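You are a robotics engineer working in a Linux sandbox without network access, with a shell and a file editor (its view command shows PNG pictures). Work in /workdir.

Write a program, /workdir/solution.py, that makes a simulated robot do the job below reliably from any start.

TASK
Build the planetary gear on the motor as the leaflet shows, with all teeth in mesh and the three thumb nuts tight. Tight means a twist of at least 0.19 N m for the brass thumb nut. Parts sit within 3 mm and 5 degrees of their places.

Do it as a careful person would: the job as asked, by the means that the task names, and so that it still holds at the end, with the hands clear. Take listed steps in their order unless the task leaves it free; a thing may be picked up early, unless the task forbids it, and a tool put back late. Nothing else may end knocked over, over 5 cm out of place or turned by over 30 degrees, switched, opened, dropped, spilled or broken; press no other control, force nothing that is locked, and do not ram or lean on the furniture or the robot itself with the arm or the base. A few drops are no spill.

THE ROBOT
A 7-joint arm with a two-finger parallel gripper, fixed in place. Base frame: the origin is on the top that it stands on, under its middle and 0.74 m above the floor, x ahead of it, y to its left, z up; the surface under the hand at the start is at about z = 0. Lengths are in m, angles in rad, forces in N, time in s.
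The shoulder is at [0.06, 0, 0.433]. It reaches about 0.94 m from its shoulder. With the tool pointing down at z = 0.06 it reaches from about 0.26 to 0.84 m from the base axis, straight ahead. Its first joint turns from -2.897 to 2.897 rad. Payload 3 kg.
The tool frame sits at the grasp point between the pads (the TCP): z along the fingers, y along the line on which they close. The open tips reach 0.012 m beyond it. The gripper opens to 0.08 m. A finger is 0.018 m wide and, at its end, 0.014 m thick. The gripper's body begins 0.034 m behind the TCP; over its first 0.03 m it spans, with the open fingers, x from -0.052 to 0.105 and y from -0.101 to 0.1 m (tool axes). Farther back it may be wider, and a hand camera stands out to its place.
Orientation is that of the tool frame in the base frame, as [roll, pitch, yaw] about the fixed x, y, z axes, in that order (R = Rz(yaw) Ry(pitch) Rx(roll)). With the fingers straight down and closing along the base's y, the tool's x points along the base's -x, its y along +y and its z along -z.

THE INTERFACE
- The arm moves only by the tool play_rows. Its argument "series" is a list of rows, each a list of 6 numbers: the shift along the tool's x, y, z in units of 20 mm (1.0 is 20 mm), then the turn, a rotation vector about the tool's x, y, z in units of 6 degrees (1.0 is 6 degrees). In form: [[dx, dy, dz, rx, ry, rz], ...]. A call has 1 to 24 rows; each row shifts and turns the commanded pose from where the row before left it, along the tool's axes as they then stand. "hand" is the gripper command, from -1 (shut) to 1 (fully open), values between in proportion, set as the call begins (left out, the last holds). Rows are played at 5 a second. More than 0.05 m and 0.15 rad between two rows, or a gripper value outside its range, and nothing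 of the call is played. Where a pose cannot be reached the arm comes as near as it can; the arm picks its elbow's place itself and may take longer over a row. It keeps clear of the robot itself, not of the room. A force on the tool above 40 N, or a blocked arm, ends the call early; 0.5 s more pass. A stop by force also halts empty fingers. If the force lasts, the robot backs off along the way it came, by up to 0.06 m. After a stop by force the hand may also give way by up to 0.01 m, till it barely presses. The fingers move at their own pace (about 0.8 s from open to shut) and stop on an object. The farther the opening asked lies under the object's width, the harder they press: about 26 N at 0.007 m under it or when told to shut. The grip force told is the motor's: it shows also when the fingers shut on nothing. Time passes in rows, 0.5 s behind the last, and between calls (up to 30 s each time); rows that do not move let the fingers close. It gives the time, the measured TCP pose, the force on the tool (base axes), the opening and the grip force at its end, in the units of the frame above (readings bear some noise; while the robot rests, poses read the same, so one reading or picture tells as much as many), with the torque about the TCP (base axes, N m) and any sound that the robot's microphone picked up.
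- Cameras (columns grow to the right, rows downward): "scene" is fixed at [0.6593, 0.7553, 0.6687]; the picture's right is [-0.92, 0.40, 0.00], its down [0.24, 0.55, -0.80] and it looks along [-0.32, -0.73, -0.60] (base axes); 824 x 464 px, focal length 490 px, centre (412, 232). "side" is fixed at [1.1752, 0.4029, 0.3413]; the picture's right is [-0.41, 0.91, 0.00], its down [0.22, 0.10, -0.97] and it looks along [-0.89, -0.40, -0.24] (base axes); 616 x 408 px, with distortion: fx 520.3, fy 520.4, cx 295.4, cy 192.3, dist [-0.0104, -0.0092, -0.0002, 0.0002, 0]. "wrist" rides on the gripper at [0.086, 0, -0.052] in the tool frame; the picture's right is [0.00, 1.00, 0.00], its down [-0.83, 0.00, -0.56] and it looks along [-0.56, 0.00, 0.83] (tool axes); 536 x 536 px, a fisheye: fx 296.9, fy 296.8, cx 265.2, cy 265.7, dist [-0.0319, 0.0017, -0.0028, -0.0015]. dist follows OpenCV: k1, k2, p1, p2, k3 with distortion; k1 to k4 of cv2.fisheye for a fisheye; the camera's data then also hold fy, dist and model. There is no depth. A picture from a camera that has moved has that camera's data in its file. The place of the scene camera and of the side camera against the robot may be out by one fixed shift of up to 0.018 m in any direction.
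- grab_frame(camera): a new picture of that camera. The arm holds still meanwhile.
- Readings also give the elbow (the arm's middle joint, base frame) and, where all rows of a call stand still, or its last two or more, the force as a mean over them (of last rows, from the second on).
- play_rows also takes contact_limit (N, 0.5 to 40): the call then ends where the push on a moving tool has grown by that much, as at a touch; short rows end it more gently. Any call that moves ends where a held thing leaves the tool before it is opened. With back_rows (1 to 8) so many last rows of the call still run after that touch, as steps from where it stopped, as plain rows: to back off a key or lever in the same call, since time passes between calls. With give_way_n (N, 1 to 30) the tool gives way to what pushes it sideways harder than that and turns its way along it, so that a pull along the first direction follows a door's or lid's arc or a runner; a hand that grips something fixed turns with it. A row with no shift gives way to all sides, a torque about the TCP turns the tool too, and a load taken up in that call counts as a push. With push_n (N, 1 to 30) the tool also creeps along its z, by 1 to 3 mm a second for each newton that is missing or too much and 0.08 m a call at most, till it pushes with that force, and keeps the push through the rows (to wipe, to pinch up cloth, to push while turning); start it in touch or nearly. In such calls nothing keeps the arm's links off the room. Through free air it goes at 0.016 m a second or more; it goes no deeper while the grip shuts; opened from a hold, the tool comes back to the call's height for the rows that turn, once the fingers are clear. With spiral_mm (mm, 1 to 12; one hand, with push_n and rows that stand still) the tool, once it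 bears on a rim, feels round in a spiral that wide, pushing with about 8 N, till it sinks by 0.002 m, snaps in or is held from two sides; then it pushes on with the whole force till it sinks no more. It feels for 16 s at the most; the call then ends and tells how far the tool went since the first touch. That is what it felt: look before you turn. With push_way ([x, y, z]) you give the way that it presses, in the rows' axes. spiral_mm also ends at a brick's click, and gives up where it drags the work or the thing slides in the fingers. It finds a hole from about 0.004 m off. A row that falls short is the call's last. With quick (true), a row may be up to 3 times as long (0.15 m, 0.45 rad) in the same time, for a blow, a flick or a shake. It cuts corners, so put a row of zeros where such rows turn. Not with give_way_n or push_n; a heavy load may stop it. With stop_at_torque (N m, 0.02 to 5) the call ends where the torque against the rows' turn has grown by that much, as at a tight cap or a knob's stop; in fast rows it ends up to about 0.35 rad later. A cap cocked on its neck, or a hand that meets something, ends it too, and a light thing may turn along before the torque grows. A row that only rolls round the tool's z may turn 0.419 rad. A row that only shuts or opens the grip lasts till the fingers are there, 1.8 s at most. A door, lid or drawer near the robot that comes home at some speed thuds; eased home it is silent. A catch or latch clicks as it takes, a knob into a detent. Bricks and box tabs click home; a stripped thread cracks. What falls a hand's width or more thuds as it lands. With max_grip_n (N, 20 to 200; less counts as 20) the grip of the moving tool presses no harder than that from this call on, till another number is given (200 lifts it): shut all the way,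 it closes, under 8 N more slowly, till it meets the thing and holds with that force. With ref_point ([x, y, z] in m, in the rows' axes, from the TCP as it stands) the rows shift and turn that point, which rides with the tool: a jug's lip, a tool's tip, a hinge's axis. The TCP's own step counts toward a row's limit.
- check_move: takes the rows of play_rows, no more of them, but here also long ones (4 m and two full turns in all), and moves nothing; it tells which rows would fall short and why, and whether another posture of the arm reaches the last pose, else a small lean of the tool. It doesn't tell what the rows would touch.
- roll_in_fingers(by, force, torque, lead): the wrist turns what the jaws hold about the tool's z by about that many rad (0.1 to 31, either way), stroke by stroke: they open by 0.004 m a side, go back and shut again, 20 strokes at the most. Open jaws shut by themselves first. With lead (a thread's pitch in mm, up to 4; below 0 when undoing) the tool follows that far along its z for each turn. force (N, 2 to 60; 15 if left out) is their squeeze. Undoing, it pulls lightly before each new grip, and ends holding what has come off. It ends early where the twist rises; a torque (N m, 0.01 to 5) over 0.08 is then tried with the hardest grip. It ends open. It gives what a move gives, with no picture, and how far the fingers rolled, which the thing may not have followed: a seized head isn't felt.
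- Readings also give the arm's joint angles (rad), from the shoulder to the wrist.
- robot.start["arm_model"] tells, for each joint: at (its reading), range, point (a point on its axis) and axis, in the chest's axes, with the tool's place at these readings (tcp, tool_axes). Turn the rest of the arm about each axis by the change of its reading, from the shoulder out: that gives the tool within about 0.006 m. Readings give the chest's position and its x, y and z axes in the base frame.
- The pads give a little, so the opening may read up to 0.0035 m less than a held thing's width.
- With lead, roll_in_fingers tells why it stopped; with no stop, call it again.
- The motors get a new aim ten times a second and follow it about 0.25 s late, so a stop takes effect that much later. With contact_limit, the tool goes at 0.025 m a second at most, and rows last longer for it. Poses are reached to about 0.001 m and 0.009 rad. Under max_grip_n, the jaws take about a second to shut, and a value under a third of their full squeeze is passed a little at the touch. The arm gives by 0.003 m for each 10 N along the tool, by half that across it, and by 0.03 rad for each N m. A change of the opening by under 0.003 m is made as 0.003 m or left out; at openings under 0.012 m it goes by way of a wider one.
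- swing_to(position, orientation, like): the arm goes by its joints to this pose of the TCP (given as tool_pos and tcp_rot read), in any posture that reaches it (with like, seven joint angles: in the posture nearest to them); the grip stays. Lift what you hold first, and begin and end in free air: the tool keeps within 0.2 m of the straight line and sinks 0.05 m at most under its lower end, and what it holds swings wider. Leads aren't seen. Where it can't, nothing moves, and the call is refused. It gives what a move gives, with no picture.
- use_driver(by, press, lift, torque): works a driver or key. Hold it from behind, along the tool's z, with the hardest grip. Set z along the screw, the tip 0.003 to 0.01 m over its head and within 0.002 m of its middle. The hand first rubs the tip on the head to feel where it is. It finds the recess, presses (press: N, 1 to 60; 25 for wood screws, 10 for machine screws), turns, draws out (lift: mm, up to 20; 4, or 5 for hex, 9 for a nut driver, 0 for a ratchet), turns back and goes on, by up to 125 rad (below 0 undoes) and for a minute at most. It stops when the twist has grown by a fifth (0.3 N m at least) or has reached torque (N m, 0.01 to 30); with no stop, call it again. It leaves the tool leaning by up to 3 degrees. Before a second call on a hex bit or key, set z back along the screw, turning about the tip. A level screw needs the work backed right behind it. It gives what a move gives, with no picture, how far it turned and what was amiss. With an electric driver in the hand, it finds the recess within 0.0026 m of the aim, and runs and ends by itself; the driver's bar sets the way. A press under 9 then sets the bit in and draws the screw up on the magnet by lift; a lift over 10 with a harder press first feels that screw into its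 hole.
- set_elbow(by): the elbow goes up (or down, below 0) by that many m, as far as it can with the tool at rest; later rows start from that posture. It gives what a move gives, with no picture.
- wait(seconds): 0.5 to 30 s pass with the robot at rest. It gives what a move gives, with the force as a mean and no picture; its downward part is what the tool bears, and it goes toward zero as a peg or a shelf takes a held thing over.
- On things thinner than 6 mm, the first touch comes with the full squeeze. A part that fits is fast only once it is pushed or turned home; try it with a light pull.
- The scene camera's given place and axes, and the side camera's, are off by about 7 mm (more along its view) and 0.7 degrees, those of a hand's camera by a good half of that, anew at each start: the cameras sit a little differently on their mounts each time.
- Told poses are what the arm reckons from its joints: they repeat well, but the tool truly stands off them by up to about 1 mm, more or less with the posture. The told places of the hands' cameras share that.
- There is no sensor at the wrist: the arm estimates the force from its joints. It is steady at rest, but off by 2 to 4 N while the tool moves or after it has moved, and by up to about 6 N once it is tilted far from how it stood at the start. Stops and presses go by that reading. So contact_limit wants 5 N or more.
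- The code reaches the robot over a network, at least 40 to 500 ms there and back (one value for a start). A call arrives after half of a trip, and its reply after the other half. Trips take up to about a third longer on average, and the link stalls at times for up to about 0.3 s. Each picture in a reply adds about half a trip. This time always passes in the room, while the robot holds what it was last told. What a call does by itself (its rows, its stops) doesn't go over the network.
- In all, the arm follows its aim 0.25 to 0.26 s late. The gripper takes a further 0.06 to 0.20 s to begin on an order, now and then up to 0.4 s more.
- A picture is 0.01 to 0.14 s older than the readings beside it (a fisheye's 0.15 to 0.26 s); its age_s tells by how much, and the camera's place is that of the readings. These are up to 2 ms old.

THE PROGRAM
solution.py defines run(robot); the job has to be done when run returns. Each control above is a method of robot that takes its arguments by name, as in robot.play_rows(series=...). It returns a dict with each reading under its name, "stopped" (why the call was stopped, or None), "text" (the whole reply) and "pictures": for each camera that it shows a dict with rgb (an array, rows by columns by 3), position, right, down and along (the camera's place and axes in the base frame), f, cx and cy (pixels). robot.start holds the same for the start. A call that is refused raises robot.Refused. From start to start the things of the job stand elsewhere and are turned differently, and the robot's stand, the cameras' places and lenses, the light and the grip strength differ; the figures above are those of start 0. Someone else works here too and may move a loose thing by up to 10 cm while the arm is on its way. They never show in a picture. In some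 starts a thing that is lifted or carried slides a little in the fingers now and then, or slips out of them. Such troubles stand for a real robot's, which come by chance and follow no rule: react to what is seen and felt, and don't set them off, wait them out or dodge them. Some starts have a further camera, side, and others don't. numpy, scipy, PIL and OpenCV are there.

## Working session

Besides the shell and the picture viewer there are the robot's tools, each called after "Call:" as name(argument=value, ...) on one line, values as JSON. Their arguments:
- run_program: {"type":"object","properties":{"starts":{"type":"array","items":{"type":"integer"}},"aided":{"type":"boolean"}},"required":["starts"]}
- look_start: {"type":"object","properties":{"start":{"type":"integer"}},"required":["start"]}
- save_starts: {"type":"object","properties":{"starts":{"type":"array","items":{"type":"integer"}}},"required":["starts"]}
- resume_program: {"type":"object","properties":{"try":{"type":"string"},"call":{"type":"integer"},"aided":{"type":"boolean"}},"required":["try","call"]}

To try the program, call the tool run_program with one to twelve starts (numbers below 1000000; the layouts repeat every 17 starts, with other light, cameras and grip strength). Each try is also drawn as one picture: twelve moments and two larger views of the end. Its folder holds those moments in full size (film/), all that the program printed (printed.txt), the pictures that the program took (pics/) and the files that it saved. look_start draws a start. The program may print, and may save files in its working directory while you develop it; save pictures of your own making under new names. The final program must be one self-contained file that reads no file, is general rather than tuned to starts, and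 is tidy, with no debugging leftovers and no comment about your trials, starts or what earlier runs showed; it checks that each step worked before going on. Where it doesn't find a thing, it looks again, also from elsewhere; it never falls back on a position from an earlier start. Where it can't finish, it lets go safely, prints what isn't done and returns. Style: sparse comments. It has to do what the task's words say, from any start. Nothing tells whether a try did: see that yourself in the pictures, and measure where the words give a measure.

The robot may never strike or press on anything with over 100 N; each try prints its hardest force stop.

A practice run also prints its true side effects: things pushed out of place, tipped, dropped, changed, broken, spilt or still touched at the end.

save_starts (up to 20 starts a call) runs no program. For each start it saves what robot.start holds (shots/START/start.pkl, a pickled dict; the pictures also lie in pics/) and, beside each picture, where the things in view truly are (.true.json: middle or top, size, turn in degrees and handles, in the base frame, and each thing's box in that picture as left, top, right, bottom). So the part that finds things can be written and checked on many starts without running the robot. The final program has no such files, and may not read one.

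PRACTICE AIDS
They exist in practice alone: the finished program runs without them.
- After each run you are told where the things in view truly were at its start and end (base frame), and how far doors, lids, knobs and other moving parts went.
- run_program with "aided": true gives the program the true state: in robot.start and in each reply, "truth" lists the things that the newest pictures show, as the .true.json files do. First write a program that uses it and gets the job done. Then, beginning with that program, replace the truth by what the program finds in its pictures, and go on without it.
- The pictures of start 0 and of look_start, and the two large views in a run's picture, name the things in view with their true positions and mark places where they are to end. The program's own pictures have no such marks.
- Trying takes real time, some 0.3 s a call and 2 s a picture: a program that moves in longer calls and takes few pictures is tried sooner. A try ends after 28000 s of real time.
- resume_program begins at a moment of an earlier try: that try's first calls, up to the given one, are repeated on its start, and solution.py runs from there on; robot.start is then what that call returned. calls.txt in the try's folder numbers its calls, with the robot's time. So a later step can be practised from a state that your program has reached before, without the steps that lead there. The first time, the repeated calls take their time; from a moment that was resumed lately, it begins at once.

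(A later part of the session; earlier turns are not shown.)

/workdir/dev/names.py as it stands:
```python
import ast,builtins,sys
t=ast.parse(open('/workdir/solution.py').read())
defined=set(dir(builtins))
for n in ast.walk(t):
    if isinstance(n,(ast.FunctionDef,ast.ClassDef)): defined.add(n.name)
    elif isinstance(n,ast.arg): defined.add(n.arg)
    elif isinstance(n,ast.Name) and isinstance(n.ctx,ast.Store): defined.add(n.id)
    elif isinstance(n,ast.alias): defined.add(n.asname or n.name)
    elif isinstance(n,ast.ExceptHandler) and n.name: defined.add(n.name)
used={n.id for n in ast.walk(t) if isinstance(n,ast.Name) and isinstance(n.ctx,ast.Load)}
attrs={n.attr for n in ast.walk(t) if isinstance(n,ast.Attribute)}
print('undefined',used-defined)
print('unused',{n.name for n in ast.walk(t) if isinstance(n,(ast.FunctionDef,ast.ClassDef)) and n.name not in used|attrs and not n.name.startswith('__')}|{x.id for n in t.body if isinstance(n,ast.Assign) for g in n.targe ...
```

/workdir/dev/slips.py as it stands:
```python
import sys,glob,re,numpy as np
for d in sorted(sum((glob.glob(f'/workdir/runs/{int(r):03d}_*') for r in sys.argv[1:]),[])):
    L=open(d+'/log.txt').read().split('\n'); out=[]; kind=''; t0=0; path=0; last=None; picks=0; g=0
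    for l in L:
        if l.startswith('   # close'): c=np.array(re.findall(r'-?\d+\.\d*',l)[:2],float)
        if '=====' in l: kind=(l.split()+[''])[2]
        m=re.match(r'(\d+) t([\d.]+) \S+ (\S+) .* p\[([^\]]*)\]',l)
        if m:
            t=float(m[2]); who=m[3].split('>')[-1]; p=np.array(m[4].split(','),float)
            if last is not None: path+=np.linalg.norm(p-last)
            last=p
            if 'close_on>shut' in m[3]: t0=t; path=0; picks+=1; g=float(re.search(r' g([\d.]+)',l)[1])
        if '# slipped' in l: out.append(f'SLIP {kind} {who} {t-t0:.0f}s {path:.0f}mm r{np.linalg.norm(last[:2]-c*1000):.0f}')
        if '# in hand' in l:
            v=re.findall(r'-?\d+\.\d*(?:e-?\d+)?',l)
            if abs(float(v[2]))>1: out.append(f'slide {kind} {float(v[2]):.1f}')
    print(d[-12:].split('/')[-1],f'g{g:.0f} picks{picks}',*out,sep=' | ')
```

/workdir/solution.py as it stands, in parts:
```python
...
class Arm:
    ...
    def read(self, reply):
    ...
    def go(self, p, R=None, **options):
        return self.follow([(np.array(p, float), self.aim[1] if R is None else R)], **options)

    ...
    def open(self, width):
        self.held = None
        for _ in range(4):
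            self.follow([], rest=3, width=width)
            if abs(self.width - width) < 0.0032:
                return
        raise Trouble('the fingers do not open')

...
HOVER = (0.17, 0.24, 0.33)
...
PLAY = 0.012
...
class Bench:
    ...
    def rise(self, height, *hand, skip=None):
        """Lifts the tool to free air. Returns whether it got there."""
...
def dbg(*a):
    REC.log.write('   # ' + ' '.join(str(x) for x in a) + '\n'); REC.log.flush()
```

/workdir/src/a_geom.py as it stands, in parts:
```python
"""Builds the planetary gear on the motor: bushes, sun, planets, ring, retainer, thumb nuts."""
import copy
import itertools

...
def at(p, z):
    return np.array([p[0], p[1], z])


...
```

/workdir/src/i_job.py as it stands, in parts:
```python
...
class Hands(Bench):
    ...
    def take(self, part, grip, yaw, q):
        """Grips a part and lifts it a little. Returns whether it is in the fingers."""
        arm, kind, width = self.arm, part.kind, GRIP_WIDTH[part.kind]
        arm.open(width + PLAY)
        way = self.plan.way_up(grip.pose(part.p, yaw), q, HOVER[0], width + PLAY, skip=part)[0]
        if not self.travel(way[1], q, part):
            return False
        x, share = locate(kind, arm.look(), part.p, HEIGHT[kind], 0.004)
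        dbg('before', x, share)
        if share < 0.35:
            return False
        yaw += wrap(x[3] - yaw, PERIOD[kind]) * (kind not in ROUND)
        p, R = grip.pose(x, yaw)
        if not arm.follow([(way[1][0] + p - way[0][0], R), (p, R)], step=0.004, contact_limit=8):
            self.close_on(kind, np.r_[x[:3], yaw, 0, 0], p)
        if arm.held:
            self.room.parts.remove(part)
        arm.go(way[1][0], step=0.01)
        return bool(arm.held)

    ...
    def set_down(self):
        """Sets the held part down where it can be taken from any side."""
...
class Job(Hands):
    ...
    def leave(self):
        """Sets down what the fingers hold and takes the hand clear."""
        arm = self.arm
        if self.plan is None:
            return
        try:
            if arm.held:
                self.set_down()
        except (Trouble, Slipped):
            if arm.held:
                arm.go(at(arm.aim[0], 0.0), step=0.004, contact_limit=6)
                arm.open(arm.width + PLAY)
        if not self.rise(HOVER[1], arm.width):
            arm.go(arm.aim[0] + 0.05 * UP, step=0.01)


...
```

Call:
run_program(starts=[238,239,240,241,242,245,246,247,248,250,251,252], aided=true)

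```text
start 238: the program ran to its end; ended at 185 s after 103 calls; force stops 0; side effects: none; picture: runs/028_start238/film.png
truly, at the start (base frame, m): sun gear middle [0.316, -0.211, 0.009], turned 52.0 degrees; ring gear middle [0.435, 0.219, 0.009], turned 69.0 degrees; retainer middle [0.554, 0.32, 0.005], turned 36.0 degrees; brass bush middle [0.462, -0.101, 0.01], turned 77.0 degrees; planet gear middle [0.504, 0.095, 0.009], turned -175.0 degrees; brass bush middle [0.346, -0.138, 0.01], turned 117.0 degrees; planet gear middle [0.023, -0.267, 0.009], turned 117.0 degrees; brass bush middle [0.235, -0.106, 0.01], turned -149.0 degrees; planet gear middle [0.17, 0.067, 0.009], turned -121.0 degrees; brass thumb nut middle [0.403, -0.137, 0.007], turned -133.0 degrees; brass thumb nut middle [0.197, -0.169, 0.007], turned -7.0 degrees; brass thumb nut middle [0.234, -0.307, 0.007], turned -136.0 degrees
truly, at the end (base frame, m): sun gear middle [0.316, -0.211, 0.009], turned 52.0 degrees; ring gear middle [0.435, 0.219, 0.009], turned 69.0 degrees; retainer middle [0.554, 0.32, 0.005], turned 36.0 degrees; brass bush middle [0.428, -0.003, 0.082], turned -88.0 degrees; planet gear middle [0.504, 0.095, 0.009], turned -175.0 degrees; brass bush middle [0.415, 0.047, 0.082], turned 163.0 degrees; planet gear middle [0.023, -0.267, 0.009], turned 117.0 degrees; brass bush middle [0.235, -0.106, 0.01], turned -149.0 degrees; planet gear middle [0.17, 0.067, 0.009], turned -121.0 degrees; brass thumb nut middle [0.403, -0.137, 0.007], turned -133.0 degrees; brass thumb nut middle [0.197, -0.169, 0.007], turned -7.0 degrees; brass thumb nut middle [0.234, -0.307, 0.007], turned -136.0 degrees; leaflet middle [0.637, -0.213, 0.133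], turned -131.0 degrees
('bush', 1, 1.0) recovered

start 239: the program ran to its end; ended at 227 s after 114 calls; force stops 0; side effects: none; picture: runs/028_start239/film.png
truly, at the start (base frame, m): sun gear middle [0.748, 0.392, 0.009], turned 7.0 degrees; ring gear middle [0.31, 0.089, 0.009], turned -25.0 degrees; retainer middle [0.249, -0.084, 0.005], turned -167.0 degrees; brass bush middle [0.582, 0.241, 0.01], turned 60.0 degrees; planet gear middle [0.413, 0.634, 0.009], turned 154.0 degrees; brass bush middle [0.185, 0.239, 0.01], turned 71.0 degrees; planet gear middle [0.547, 0.311, 0.009], turned 75.0 degrees; brass bush middle [0.199, 0.364, 0.01], turned -77.0 degrees; planet gear middle [0.499, 0.548, 0.009], turned -56.0 degrees; brass thumb nut middle [0.483, 0.409, 0.007], turned -17.0 degrees; brass thumb nut middle [0.42, 0.527, 0.007], turned -12.0 degrees; brass thumb nut middle [0.446, 0.349, 0.007], turned 133.0 degrees; leaflet middle [0.101, 0.458, 0.133], turned 47.0 degrees
truly, at the end (base frame, m): sun gear middle [0.748, 0.392, 0.009], turned 7.0 degrees; ring gear middle [0.31, 0.089, 0.009], turned -25.0 degrees; retainer middle [0.249, -0.084, 0.005], turned -167.0 degrees; brass bush middle [0.35, 0.286, 0.082], turned 165.0 degrees; planet gear middle [0.413, 0.634, 0.009], turned 154.0 degrees; brass bush middle [0.325, 0.296, 0.082], turned -154.0 degrees; planet gear middle [0.547, 0.311, 0.009], turned 75.0 degrees; brass bush middle [0.155, 0.316, 0.01], turned -78.0 degrees; planet gear middle [0.499, 0.548, 0.009], turned -56.0 degrees; brass thumb nut middle [0.483, 0.409, 0.007], turned -17.0 degrees; brass thumb nut middle [0.42, 0.527, 0.007], turned -12.0 degrees; brass thumb nut middle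 [0.446, 0.349, 0.007], turned 133.0 degrees; leaflet middle [0.101, 0.458, 0.133], turned 47.0 degrees
('bush', 0, 0.75) recovered

start 240: the program ran to its end; ended at 375 s after 199 calls; force stops 0; side effects: none; picture: runs/028_start240/film.png
truly, at the start (base frame, m): sun gear middle [0.358, 0.71, 0.009], turned -129.0 degrees; ring gear middle [0.191, 0.268, 0.009], turned 133.0 degrees; retainer middle [0.264, 0.008, 0.005], turned 138.0 degrees; brass bush middle [0.518, 0.292, 0.01], turned 24.0 degrees; planet gear middle [0.518, 0.396, 0.009], turned 139.0 degrees; brass bush middle [0.418, 0.706, 0.01], turned -52.0 degrees; planet gear middle [0.54, 0.504, 0.009], turned -76.0 degrees; brass bush middle [0.359, 0.579, 0.01], turned 11.0 degrees; planet gear middle [0.262, 0.505, 0.009], turned -42.0 degrees; brass thumb nut middle [0.704, 0.319, 0.007], turned 134.0 degrees; brass thumb nut middle [0.444, 0.587, 0.007], turned 127.0 degrees; brass thumb nut middle [0.636, 0.569, 0.007], turned 45.0 degrees
truly, at the end (base frame, m): sun gear middle [0.371, 0.336, 0.081], turned 45.0 degrees; ring gear middle [0.191, 0.268, 0.009], turned 133.0 degrees; retainer middle [0.264, 0.008, 0.005], turned 138.0 degrees; brass bush middle [0.35, 0.357, 0.082], turned 38.0 degrees; planet gear middle [0.518, 0.396, 0.009], turned 139.0 degrees; brass bush middle [0.4, 0.343, 0.082], turned -87.0 degrees; planet gear middle [0.54, 0.504, 0.009], turned -76.0 degrees; brass bush middle [0.364, 0.307, 0.082], turned -34.0 degrees; planet gear middle [0.262, 0.505, 0.009], turned -42.0 degrees; brass thumb nut middle [0.704, 0.319, 0.007], turned 134.0 degrees; brass thumb nut middle [0.444, 0.587, 0.007], turned 127.0 degrees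; brass thumb nut middle [0.636, 0.569, 0.007], turned 45.0 degrees; leaflet middle [0.109, 0.553, 0.133], turned 48.0 degrees
('sun', 0, 1.0) recovered

start 241: the program ran to its end; ended at 459 s after 222 calls; force stops 0; side effects: none; picture: runs/028_start241/film.png
truly, at the start (base frame, m): sun gear middle [0.256, 0.565, 0.009], turned 99.0 degrees; ring gear middle [0.095, 0.267, 0.009], turned 41.0 degrees; retainer middle [0.217, 0.097, 0.005], turned -168.0 degrees; brass bush middle [0.378, 0.701, 0.01], turned -178.0 degrees; planet gear middle [0.259, 0.781, 0.009], turned -148.0 degrees; brass bush middle [0.468, 0.559, 0.01], turned -22.0 degrees; planet gear middle [0.432, 0.72, 0.009], turned -160.0 degrees; brass bush middle [0.318, 0.365, 0.01], turned -115.0 degrees; planet gear middle [0.551, 0.637, 0.009], turned 88.0 degrees; brass thumb nut middle [0.352, 0.653, 0.007], turned 56.0 degrees; brass thumb nut middle [0.553, 0.416, 0.007], turned 160.0 degrees; brass thumb nut middle [0.46, 0.493, 0.007], turned -36.0 degrees; leaflet middle [-0.083, 0.561, 0.133], turned 49.0 degrees
truly, at the end (base frame, m): sun gear middle [0.23, 0.407, 0.081], turned -135.0 degrees; ring gear middle [0.095, 0.267, 0.009], turned 41.0 degrees; retainer middle [0.217, 0.097, 0.005], turned -168.0 degrees; brass bush middle [0.258, 0.414, 0.082], turned 90.0 degrees; planet gear middle [0.259, 0.781, 0.009], turned -148.0 degrees; brass bush middle [0.222, 0.377, 0.082], turned -177.0 degrees; planet gear middle [0.432, 0.72, 0.009], turned -160.0 degrees; brass bush middle [0.209, 0.428, 0.082], turned 62.0 degrees; planet gear middle [0.551, 0.637, 0.009], turned 88.0 degrees; brass thumb nut middle [0.352, 0.653, 0.007],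 turned 56.0 degrees; brass thumb nut middle [0.553, 0.416, 0.007], turned 160.0 degrees; brass thumb nut middle [0.46, 0.493, 0.007], turned -36.0 degrees; leaflet middle [-0.083, 0.561, 0.133], turned 49.0 degrees
('sun', 0, 0.6) recovered

start 242: the program ran to its end; ended at 481 s after 247 calls; force stops 0; side effects: none; picture: runs/028_start242/film.png
truly, at the start (base frame, m): sun gear middle [0.787, 0.2, 0.009], turned 129.0 degrees; ring gear middle [0.491, 0.021, 0.009], turned -52.0 degrees; retainer middle [0.228, -0.044, 0.005], turned 11.0 degrees; brass bush middle [0.726, 0.378, 0.01], turned 35.0 degrees; planet gear middle [0.528, 0.27, 0.009], turned -40.0 degrees; brass bush middle [0.405, 0.322, 0.01], turned -130.0 degrees; planet gear middle [0.706, 0.495, 0.009], turned -18.0 degrees; brass bush middle [0.487, 0.313, 0.01], turned -156.0 degrees; planet gear middle [0.572, 0.346, 0.009], turned -93.0 degrees; brass thumb nut middle [0.34, 0.096, 0.007], turned -41.0 degrees; brass thumb nut middle [0.558, 0.101, 0.007], turned 41.0 degrees; brass thumb nut middle [0.319, 0.259, 0.007], turned -101.0 degrees; leaflet middle [0.273, 0.466, 0.133], turned 39.0 degrees
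truly, at the end (base frame, m): sun gear middle [0.442, 0.194, 0.081], turned 45.0 degrees; ring gear middle [0.491, 0.021, 0.009], turned -52.0 degrees; retainer middle [0.228, -0.044, 0.005], turned 11.0 degrees; brass bush middle [0.471, 0.202, 0.082], turned -69.0 degrees; planet gear middle [0.434, 0.165, 0.081], turned -3.0 degrees; brass bush middle [0.434, 0.166, 0.082], turned -9.0 degrees; planet gear middle [0.706, 0.495, 0.009], turned -18.0 degrees; brass bush middle [0.421, 0.216, 0.082], turned 114.0 degrees; planet gear middle [0.421, 0.216, 0.081], turned 0.0 degrees; brass thumb nut middle [0.34, 0.096, 0.007], turned -41.0 degrees; brass thumb nut middle [0.558, 0.101, 0.007], turned 41.0 degrees; brass thumb nut middle [0.319, 0.259, 0.007], turned -101.0 degrees; leaflet middle [0.273, 0.466, 0.133], turned 39.0 degrees
('planet', 1, 1.0) recovered

start 245: the program ran to its end; ended at 500 s after 247 calls; force stops 0; side effects: none; picture: runs/028_start245/film.png
truly, at the start (base frame, m): sun gear middle [0.577, 0.257, 0.009], turned 167.0 degrees; ring gear middle [0.503, 0.164, 0.009], turned -42.0 degrees; retainer middle [0.278, 0.019, 0.005], turned 84.0 degrees; brass bush middle [0.492, 0.389, 0.01], turned 72.0 degrees; planet gear middle [0.26, 0.276, 0.009], turned -37.0 degrees; brass bush middle [0.57, 0.37, 0.01], turned 176.0 degrees; planet gear middle [0.447, 0.455, 0.009], turned -88.0 degrees; brass bush middle [0.612, 0.579, 0.01], turned 48.0 degrees; planet gear middle [0.715, 0.431, 0.009], turned 66.0 degrees; brass thumb nut middle [0.535, 0.439, 0.007], turned -48.0 degrees; brass thumb nut middle [0.639, 0.413, 0.007], turned -5.0 degrees; brass thumb nut middle [0.705, 0.506, 0.007],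 turned 100.0 degrees; leaflet middle [0.169, 0.433, 0.133], turned 45.0 degrees
truly, at the end (base frame, m): sun gear middle [0.407, 0.3, 0.081], turned 44.0 degrees; ring gear middle [0.503, 0.164, 0.009], turned -42.0 degrees; retainer middle [0.278, 0.019, 0.005], turned 84.0 degrees; brass bush middle [0.386, 0.321, 0.082], turned 12.0 degrees; planet gear middle [0.292, 0.358, 0.009], turned -57.0 degrees; brass bush middle [0.399, 0.272, 0.082], turned -169.0 degrees; planet gear middle [0.386, 0.321, 0.081], turned -60.0 degrees; brass bush middle [0.436, 0.309, 0.082], turned -15.0 degrees; planet gear middle [0.715, 0.431, 0.009], turned 66.0 degrees; brass thumb nut middle [0.535, 0.439, 0.007], turned -48.0 degrees; brass thumb nut middle [0.639, 0.413, 0.007], turned -5.0 degrees; brass thumb nut middle [0.705, 0.506, 0.007], turned 100.0 degrees; leaflet middle [0.169, 0.433, 0.133], turned 45.0 degrees
('planet', 0, 0.8) recovered

start 246: the program ran to its end; ended at 592 s after 356 calls; force stops 0; side effects: none; picture: runs/028_start246/film.png
truly, at the start (base frame, m): sun gear middle [0.353, 0.282, 0.009], turned 151.0 degrees; ring gear middle [0.31, 0.564, 0.009], turned -159.0 degrees; retainer middle [0.581, 0.54, 0.005], turned 40.0 degrees; brass bush middle [0.489, 0.339, 0.01], turned 134.0 degrees; planet gear middle [0.189, 0.132, 0.009], turned 17.0 degrees; brass bush middle [0.343, 0.344, 0.01], turned 34.0 degrees; planet gear middle [0.042, 0.471, 0.009], turned 157.0 degrees; brass bush middle [0.193, 0.483, 0.01], turned -92.0 degrees; planet gear middle [0.252, 0.303, 0.009], turned -62.0 degrees; brass thumb nut middle [0.567, 0.373, 0.007], turned 44.0 degrees; brass thumb nut middle [0.391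, 0.199, 0.007], turned 54.0 degrees; brass thumb nut middle [0.506, 0.382, 0.007], turned 120.0 degrees
truly, at the end (base frame, m): sun gear middle [0.407, 0.442, 0.081], turned -137.0 degrees; ring gear middle [0.31, 0.564, 0.009], turned -159.0 degrees; retainer middle [0.581, 0.54, 0.005], turned 40.0 degrees; brass bush middle [0.427, 0.42, 0.082], turned 103.0 degrees; planet gear middle [0.378, 0.434, 0.081], turned 152.0 degrees; brass bush middle [0.378, 0.434, 0.082], turned 149.0 degrees; planet gear middle [0.414, 0.471, 0.081], turned 151.0 degrees; brass bush middle [0.414, 0.471, 0.082], turned -92.0 degrees; planet gear middle [0.427, 0.42, 0.081], turned -150.0 degrees; brass thumb nut middle [0.567, 0.373, 0.007], turned 44.0 degrees; brass thumb nut middle [0.391, 0.199, 0.007], turned 54.0 degrees; brass thumb nut middle [0.506, 0.382, 0.007], turned 120.0 degrees; leaflet middle [0.718, 0.305, 0.133], turned -144.0 degrees
('planet', 2, 0.6) recovered

start 247: the program ran to its end; ended at 620 s after 295 calls; force stops 0; side effects: none; picture: runs/028_start247/film.png
truly, at the start (base frame, m): sun gear middle [0.689, 0.003, 0.009], turned 167.0 degrees; ring gear middle [0.307, 0.119, 0.009], turned 62.0 degrees; retainer middle [0.146, -0.24, 0.005], turned -152.0 degrees; brass bush middle [0.816, 0.011, 0.01], turned 141.0 degrees; planet gear middle [0.508, -0.18, 0.009], turned -49.0 degrees; brass bush middle [0.789, -0.106, 0.01], turned 172.0 degrees; planet gear middle [0.582, 0.087, 0.009], turned 50.0 degrees; brass bush middle [0.777, -0.047, 0.01], turned -97.0 degrees; planet gear middle [0.635, -0.092, 0.009], turned 129.0 degrees; brass thumb nut middle [0.758, 0.145, 0.007], turned -111.0 degrees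; brass thumb nut middle [0.572, -0.012, 0.007], turned -70.0 degrees; brass thumb nut middle [0.486, 0.126, 0.007], turned 147.0 degrees; leaflet middle [0.38, 0.313, 0.133], turned -2.0 degrees
truly, at the end (base frame, m): sun gear middle [0.4, -0.025, 0.081], turned 1.0 degrees; ring gear middle [0.401, -0.024, 0.081], turned 69.0 degrees; retainer middle [0.146, -0.24, 0.005], turned -152.0 degrees; brass bush middle [0.426, -0.04, 0.082], turned 50.0 degrees; planet gear middle [0.401, 0.005, 0.081], turned 70.0 degrees; brass bush middle [0.374, -0.04, 0.082], turned -174.0 degrees; planet gear middle [0.375, -0.039, 0.081], turned 73.0 degrees; brass bush middle [0.4, 0.005, 0.082], turned -8.0 degrees; planet gear middle [0.425, -0.04, 0.081], turned 106.0 degrees; brass thumb nut middle [0.758, 0.145, 0.007], turned -111.0 degrees; brass thumb nut middle [0.572, -0.012, 0.007], turned -70.0 degrees; brass thumb nut middle [0.486, 0.126, 0.007], turned 147.0 degrees; leaflet middle [0.38, 0.313, 0.133], turned -2.0 degrees
('ring', 0, 1.0) recovered

start 248: the program ran to its end; ended at 700 s after 357 calls; force stops 0; side effects: none; picture: runs/028_start248/film.png
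truly, at the start (base frame, m): sun gear middle [0.761, 0.151, 0.009], turned 98.0 degrees; ring gear middle [0.238, 0.159, 0.009], turned 75.0 degrees; retainer middle [0.091, 0.321, 0.005], turned -42.0 degrees; brass bush middle [0.771, 0.259, 0.01], turned -135.0 degrees; planet gear middle [0.529, 0.407, 0.009], turned -100.0 degrees; brass bush middle [0.703, 0.39, 0.01], turned -32.0 degrees; planet gear middle [0.529, 0.262, 0.009], turned 64.0 degrees; brass bush middle [0.707, 0.098, 0.01], turned -147.0 degrees; planet gear middle [0.598, 0.179, 0.009], turned 174.0 degrees; brass thumb nut middle [0.396, 0.428, 0.007], turned -12.0 degrees; brass thumb nut middle [0.631, 0.392, 0.007], turned -167.0 degrees; brass thumb nut middle [0.604, 0.302, 0.007], turned -130.0 degrees; leaflet middle [0.375, 0.598, 0.133], turned -1.0 degrees
truly, at the end (base frame, m): sun gear middle [0.4, 0.275, 0.081], turned -7.0 degrees; ring gear middle [0.434, 0.293, 0.084], turned 115.0 degrees; retainer middle [0.091, 0.321, 0.005], turned -42.0 degrees; brass bush middle [0.426, 0.261, 0.082], turned 110.0 degrees; planet gear middle [0.373, 0.26, 0.081], turned 14.0 degrees; brass bush middle [0.399, 0.305, 0.082], turned -36.0 degrees; planet gear middle [0.399, 0.305, 0.081], turned -5.0 degrees; brass bush middle [0.374, 0.26, 0.082], turned 50.0 degrees; planet gear middle [0.426, 0.261, 0.081], turned 146.0 degrees; brass thumb nut middle [0.396, 0.428, 0.007], turned -12.0 degrees; brass thumb nut middle [0.631, 0.392, 0.007], turned -167.0 degrees; brass thumb nut middle [0.604, 0.302, 0.007], turned -130.0 degrees; sticky notes middle [0.95, 0.63, 0.005], turned -7.0 degrees
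('ring', 0, 0.8) no ring is to be found

start 250: the program ran to its end; ended at 609 s after 369 calls; force stops 0; side effects: none; picture: runs/028_start250/film.png
truly, at the start (base frame, m): sun gear middle [0.157, 0.572, 0.009], turned -158.0 degrees; ring gear middle [0.389, 0.44, 0.009], turned -69.0 degrees; retainer middle [0.307, 0.214, 0.005], turned 162.0 degrees; brass bush middle [0.218, 0.593, 0.01], turned 38.0 degrees; planet gear middle [0.341, 0.747, 0.009], turned 169.0 degrees; brass bush middle [0.054, 0.483, 0.01], turned 142.0 degrees; planet gear middle [0.027, 0.576, 0.009], turned -12.0 degrees; brass bush middle [0.083, 0.598, 0.01], turned 148.0 degrees; planet gear middle [0.083, 0.775, 0.009], turned 43.0 degrees; brass thumb nut middle [0.366, 0.566, 0.007], turned 76.0 degrees; brass thumb nut middle [0.189, 0.705, 0.007], turned 109.0 degrees; brass thumb nut middle [0.176, 0.758, 0.007], turned 11.0 degrees; leaflet middle [-0.14, 0.442, 0.133], turned 87.0 degrees
truly, at the end (base frame, m): sun gear middle [0.175, 0.45, 0.081], turned 88.0 degrees; ring gear middle [0.176, 0.45, 0.081], turned 30.0 degrees; retainer middle [0.166, 0.45, 0.096], turned 90.0 degrees; brass bush middle [0.19, 0.424, 0.082], turned 124.0 degrees; planet gear middle [0.19, 0.424, 0.081], turned -161.0 degrees; brass bush middle [0.146, 0.45, 0.082], turned -52.0 degrees; planet gear middle [0.146, 0.45, 0.081], turned -14.0 degrees; brass bush middle [0.19, 0.476, 0.082], turned 132.0 degrees; planet gear middle [0.19, 0.475, 0.081], turned 16.0 degrees; brass thumb nut middle [0.366, 0.566, 0.007], turned 76.0 degrees; brass thumb nut middle [0.189, 0.705, 0.007], turned 109.0 degrees; brass thumb nut middle [0.176, 0.758,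 0.007], turned 11.0 degrees; leaflet middle [-0.14, 0.442, 0.133], turned 87.0 degrees
('retainer', 0, 1.0) recovered

start 251: the program ran to its end; ended at 1007 s after 498 calls; force stops 0; side effects: none; picture: runs/028_start251/film.png
truly, at the start (base frame, m): sun gear middle [0.407, 0.613, 0.009], turned 19.0 degrees; ring gear middle [0.191, 0.314, 0.009], turned -145.0 degrees; retainer middle [-0.068, 0.428, 0.005], turned -103.0 degrees; brass bush middle [0.322, 0.59, 0.01], turned -28.0 degrees; planet gear middle [0.04, 0.37, 0.009], turned -106.0 degrees; brass bush middle [0.255, 0.483, 0.01], turned 134.0 degrees; planet gear middle [0.106, 0.636, 0.009], turned -44.0 degrees; brass bush middle [0.225, 0.553, 0.01], turned 171.0 degrees; planet gear middle [0.274, 0.528, 0.009], turned -100.0 degrees; brass thumb nut middle [0.25, 0.684, 0.007], turned 105.0 degrees; brass thumb nut middle [0.252, 0.758, 0.007], turned -11.0 degrees; brass thumb nut middle [0.472, 0.496, 0.007], turned 127.0 degrees
truly, at the end (base frame, m): sun gear middle [0.088, 0.477, 0.081], turned 46.0 degrees; ring gear middle [0.089, 0.477, 0.081], turned 74.0 degrees; retainer middle [0.086, 0.469, 0.096], turned 164.0 degrees; brass bush middle [0.117, 0.485, 0.082], turned -80.0 degrees; planet gear middle [0.068, 0.498, 0.081], turned -3.0 degrees; brass bush middle [0.08, 0.448, 0.082], turned -20.0 degrees; planet gear middle [0.081, 0.448, 0.081], turned 89.0 degrees; brass bush middle [0.067, 0.498, 0.081], turned -37.0 degrees; planet gear middle [0.117, 0.484, 0.081], turned -153.0 degrees; brass thumb nut middle [0.067, 0.499, 0.108], turned 131.0 degrees; brass thumb nut middle [0.252, 0.758, 0.007], turned -11.0 degrees; brass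 thumb nut middle [0.472, 0.496, 0.007], turned 127.0 degrees; leaflet middle [-0.083, 0.726, 0.133], turned 48.0 degrees
('nut', 0, 1.0) recovered

start 252: the program ran to its end; ended at 1018 s after 455 calls; force stops 0; side effects: none; picture: runs/028_start252/film.png
truly, at the start (base frame, m): sun gear middle [0.593, 0.005, 0.009], turned -73.0 degrees; ring gear middle [0.181, -0.314, 0.009], turned -56.0 degrees; retainer middle [0.284, -0.154, 0.005], turned 84.0 degrees; brass bush middle [0.549, -0.262, 0.01], turned -122.0 degrees; planet gear middle [0.595, -0.099, 0.009], turned 142.0 degrees; brass bush middle [0.668, -0.196, 0.01], turned -80.0 degrees; planet gear middle [0.354, -0.294, 0.009], turned -41.0 degrees; brass bush middle [0.706, -0.006, 0.01], turned 18.0 degrees; planet gear middle [0.688, -0.06, 0.009], turned 126.0 degrees; brass thumb nut middle [0.621, -0.243, 0.007], turned -174.0 degrees; brass thumb nut middle [0.429, -0.004, 0.007], turned 12.0 degrees; brass thumb nut middle [0.872, -0.149, 0.007], turned -147.0 degrees
truly, at the end (base frame, m): sun gear middle [0.45, -0.175, 0.081], turned 1.0 degrees; ring gear middle [0.45, -0.175, 0.081], turned 70.0 degrees; retainer middle [0.45, -0.166, 0.096], turned 0.0 degrees; brass bush middle [0.45, -0.145, 0.081], turned -166.0 degrees; planet gear middle [0.424, -0.19, 0.081], turned 105.0 degrees; brass bush middle [0.424, -0.19, 0.082], turned -36.0 degrees; planet gear middle [0.45, -0.145, 0.081], turned 136.0 degrees; brass bush middle [0.476, -0.19, 0.082], turned -89.0 degrees; planet gear middle [0.476, -0.19, 0.081], turned 103.0 degrees; brass thumb nut middle [0.45, -0.145, 0.108], turned 124.0 degrees; brass thumb nut middle [0.098, 0.069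, 0.013], turned 174.0 degrees; brass thumb nut middle [0.872, -0.149, 0.007], turned -147.0 degrees; leaflet middle [0.472, 0.151, 0.133], turned -2.0 degrees
('nut', 0, 0.75) recovered
```

```bash
cd /workdir/dev; cat ed.py; cat > /tmp/e.py <<'EOF'
p='/workdir/src/i_job.py'; s=open(p).read()
old=s[s.index("        try:\n            if arm.held:\n                self.set_down()"):s.index("        if not self.rise(HOVER[1], arm.width):")]
new='''        with contextlib.suppress(Trouble, Slipped):
            if arm.held:
                self.set_down()
        with contextlib.suppress(Trouble, Slipped):
            if arm.held:
                arm.go(at(arm.aim[0], 0.0), step=0.004, contact_limit=6)
                arm.open(arm.width + PLAY)
'''
open(p,'w').write(s.replace(old,new))
p='/workdir/src/a_geom.py'; s=open(p).read()
open(p,'w').write(s.replace("import copy\n","import contextlib\nimport copy\n"))
EOF
python3 /tmp/e.py
cat > final.sh <<'EOF'
#!/bin/bash
cd /workdir; cat src/*.py | grep -v '^ *dbg(' > solution.py; python3 -m py_compile solution.py && wc -l solution.py; grep -c dbg solution.py; python3 dev/names.py
EOF
chmod +x final.sh; ./final.sh
python3 - <<'EOF'
import ast
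t=ast.parse(open('/workdir/solution.py').read())
for f in ast.walk(t):
    if isinstance(f,ast.FunctionDef):
        st={n.id for n in ast.walk(f) if isinstance(n,ast.Name) and isinstance(n.ctx,ast.Store)}|{a.arg for a in f.args.args+f.args.kwonlyargs}
        ld={n.id for n in ast.walk(f) if isinstance(n,ast.Name) and isinstance(n.ctx,ast.Load)}
        u=st-ld-{'_','self'}
        if u: print(f.name,u)
sa={n.attr for n in ast.walk(t) if isinstance(n,ast.Attribute) and isinstance(n.ctx,ast.Store)}
la={n.attr for n in ast.walk(t) if isinstance(n,ast.Attribute) and isinstance(n.ctx,ast.Load)}
print('attrs',sa-la)
EOF
awk 'length>130' /workdir/solution.py | wc -l; grep -n '#' /workdir/solution.py; python3 slips.py 28 | cut -c1-150; for s in 240 242 247 250 251; do grep -c regrip ../runs/028_start$s/log.txt; done
```

```text
def sub(f,a,b):
    f='/workdir/src/'+[x for x in __import__('os').listdir('/workdir/src') if x.startswith(f)][0]
    s=open(f).read(); assert s.count(a)==1,(f,a,s.count(a)); open(f,'w').write(s.replace(a,b))
def cut(f,a,b,new):
    f='/workdir/src/'+[x for x in __import__('os').listdir('/workdir/src') if x.startswith(f)][0]
    s=open(f).read(); assert s.count(a)==1,(f,a,s.count(a)); i=s.index(a); j=s.index(b,i) if b else len(s); open(f,'w').write(s[:i]+new+s[j:])
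1615 solution.py
0
undefined set()
unused {'run'}
attrs set()
0
111:# Colours are judged against the green top, which every camera sees.
630:# Outlines of the parts in mm, anticlockwise. A tooth, an arm or the sun's flat lies along x.
944:        # Set off towards one pin, the fingers pass the bushes on the other two.
956:# Ways to look at a place: the camera's extra height, the slant of its sight and the tool's lean.
1435:            # A part may have slid in the fingers, and a wide one may have tilted in them.
1521:            # Once the nut stands, the pads ride over its corners.
028_start238 | g36 picks2 | SLIP bush shut 11s 281mm r29
028_start239 | g37 picks2 | SLIP bush shut 20s 394mm r56
028_start240 | g42 picks6 | SLIP sun shut 20s 378mm r3
028_start241 | g38 picks7 | SLIP bush rise 4s 135mm r282 | SLIP sun shut 20s 384mm r47
028_start242 | g24 picks7 | SLIP planet shut 19s 476mm r30
028_start245 | g40 picks7 | SLIP planet shut 19s 338mm r50
028_start246 | g41 picks11 | SLIP planet shut 19s 422mm r72
028_start247 | g35 picks8 | slide sun -4.6 | SLIP ring shut 15s 301mm r50
028_start248 | g23 picks8 | SLIP ring shut 20s 473mm r39
028_start250 | g34 picks11 | slide bush -1.1 | SLIP retainer shut 17s 480mm r20
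028_start251 | g27 picks11 | SLIP nut shut 18s 453mm r30
028_start252 | g27 picks11 | slide sun -1.6 | slide sun -4.6 | slide sun -3.6 | SLIP nut shut 14s 256mm r57
0
0
0
0
8
```

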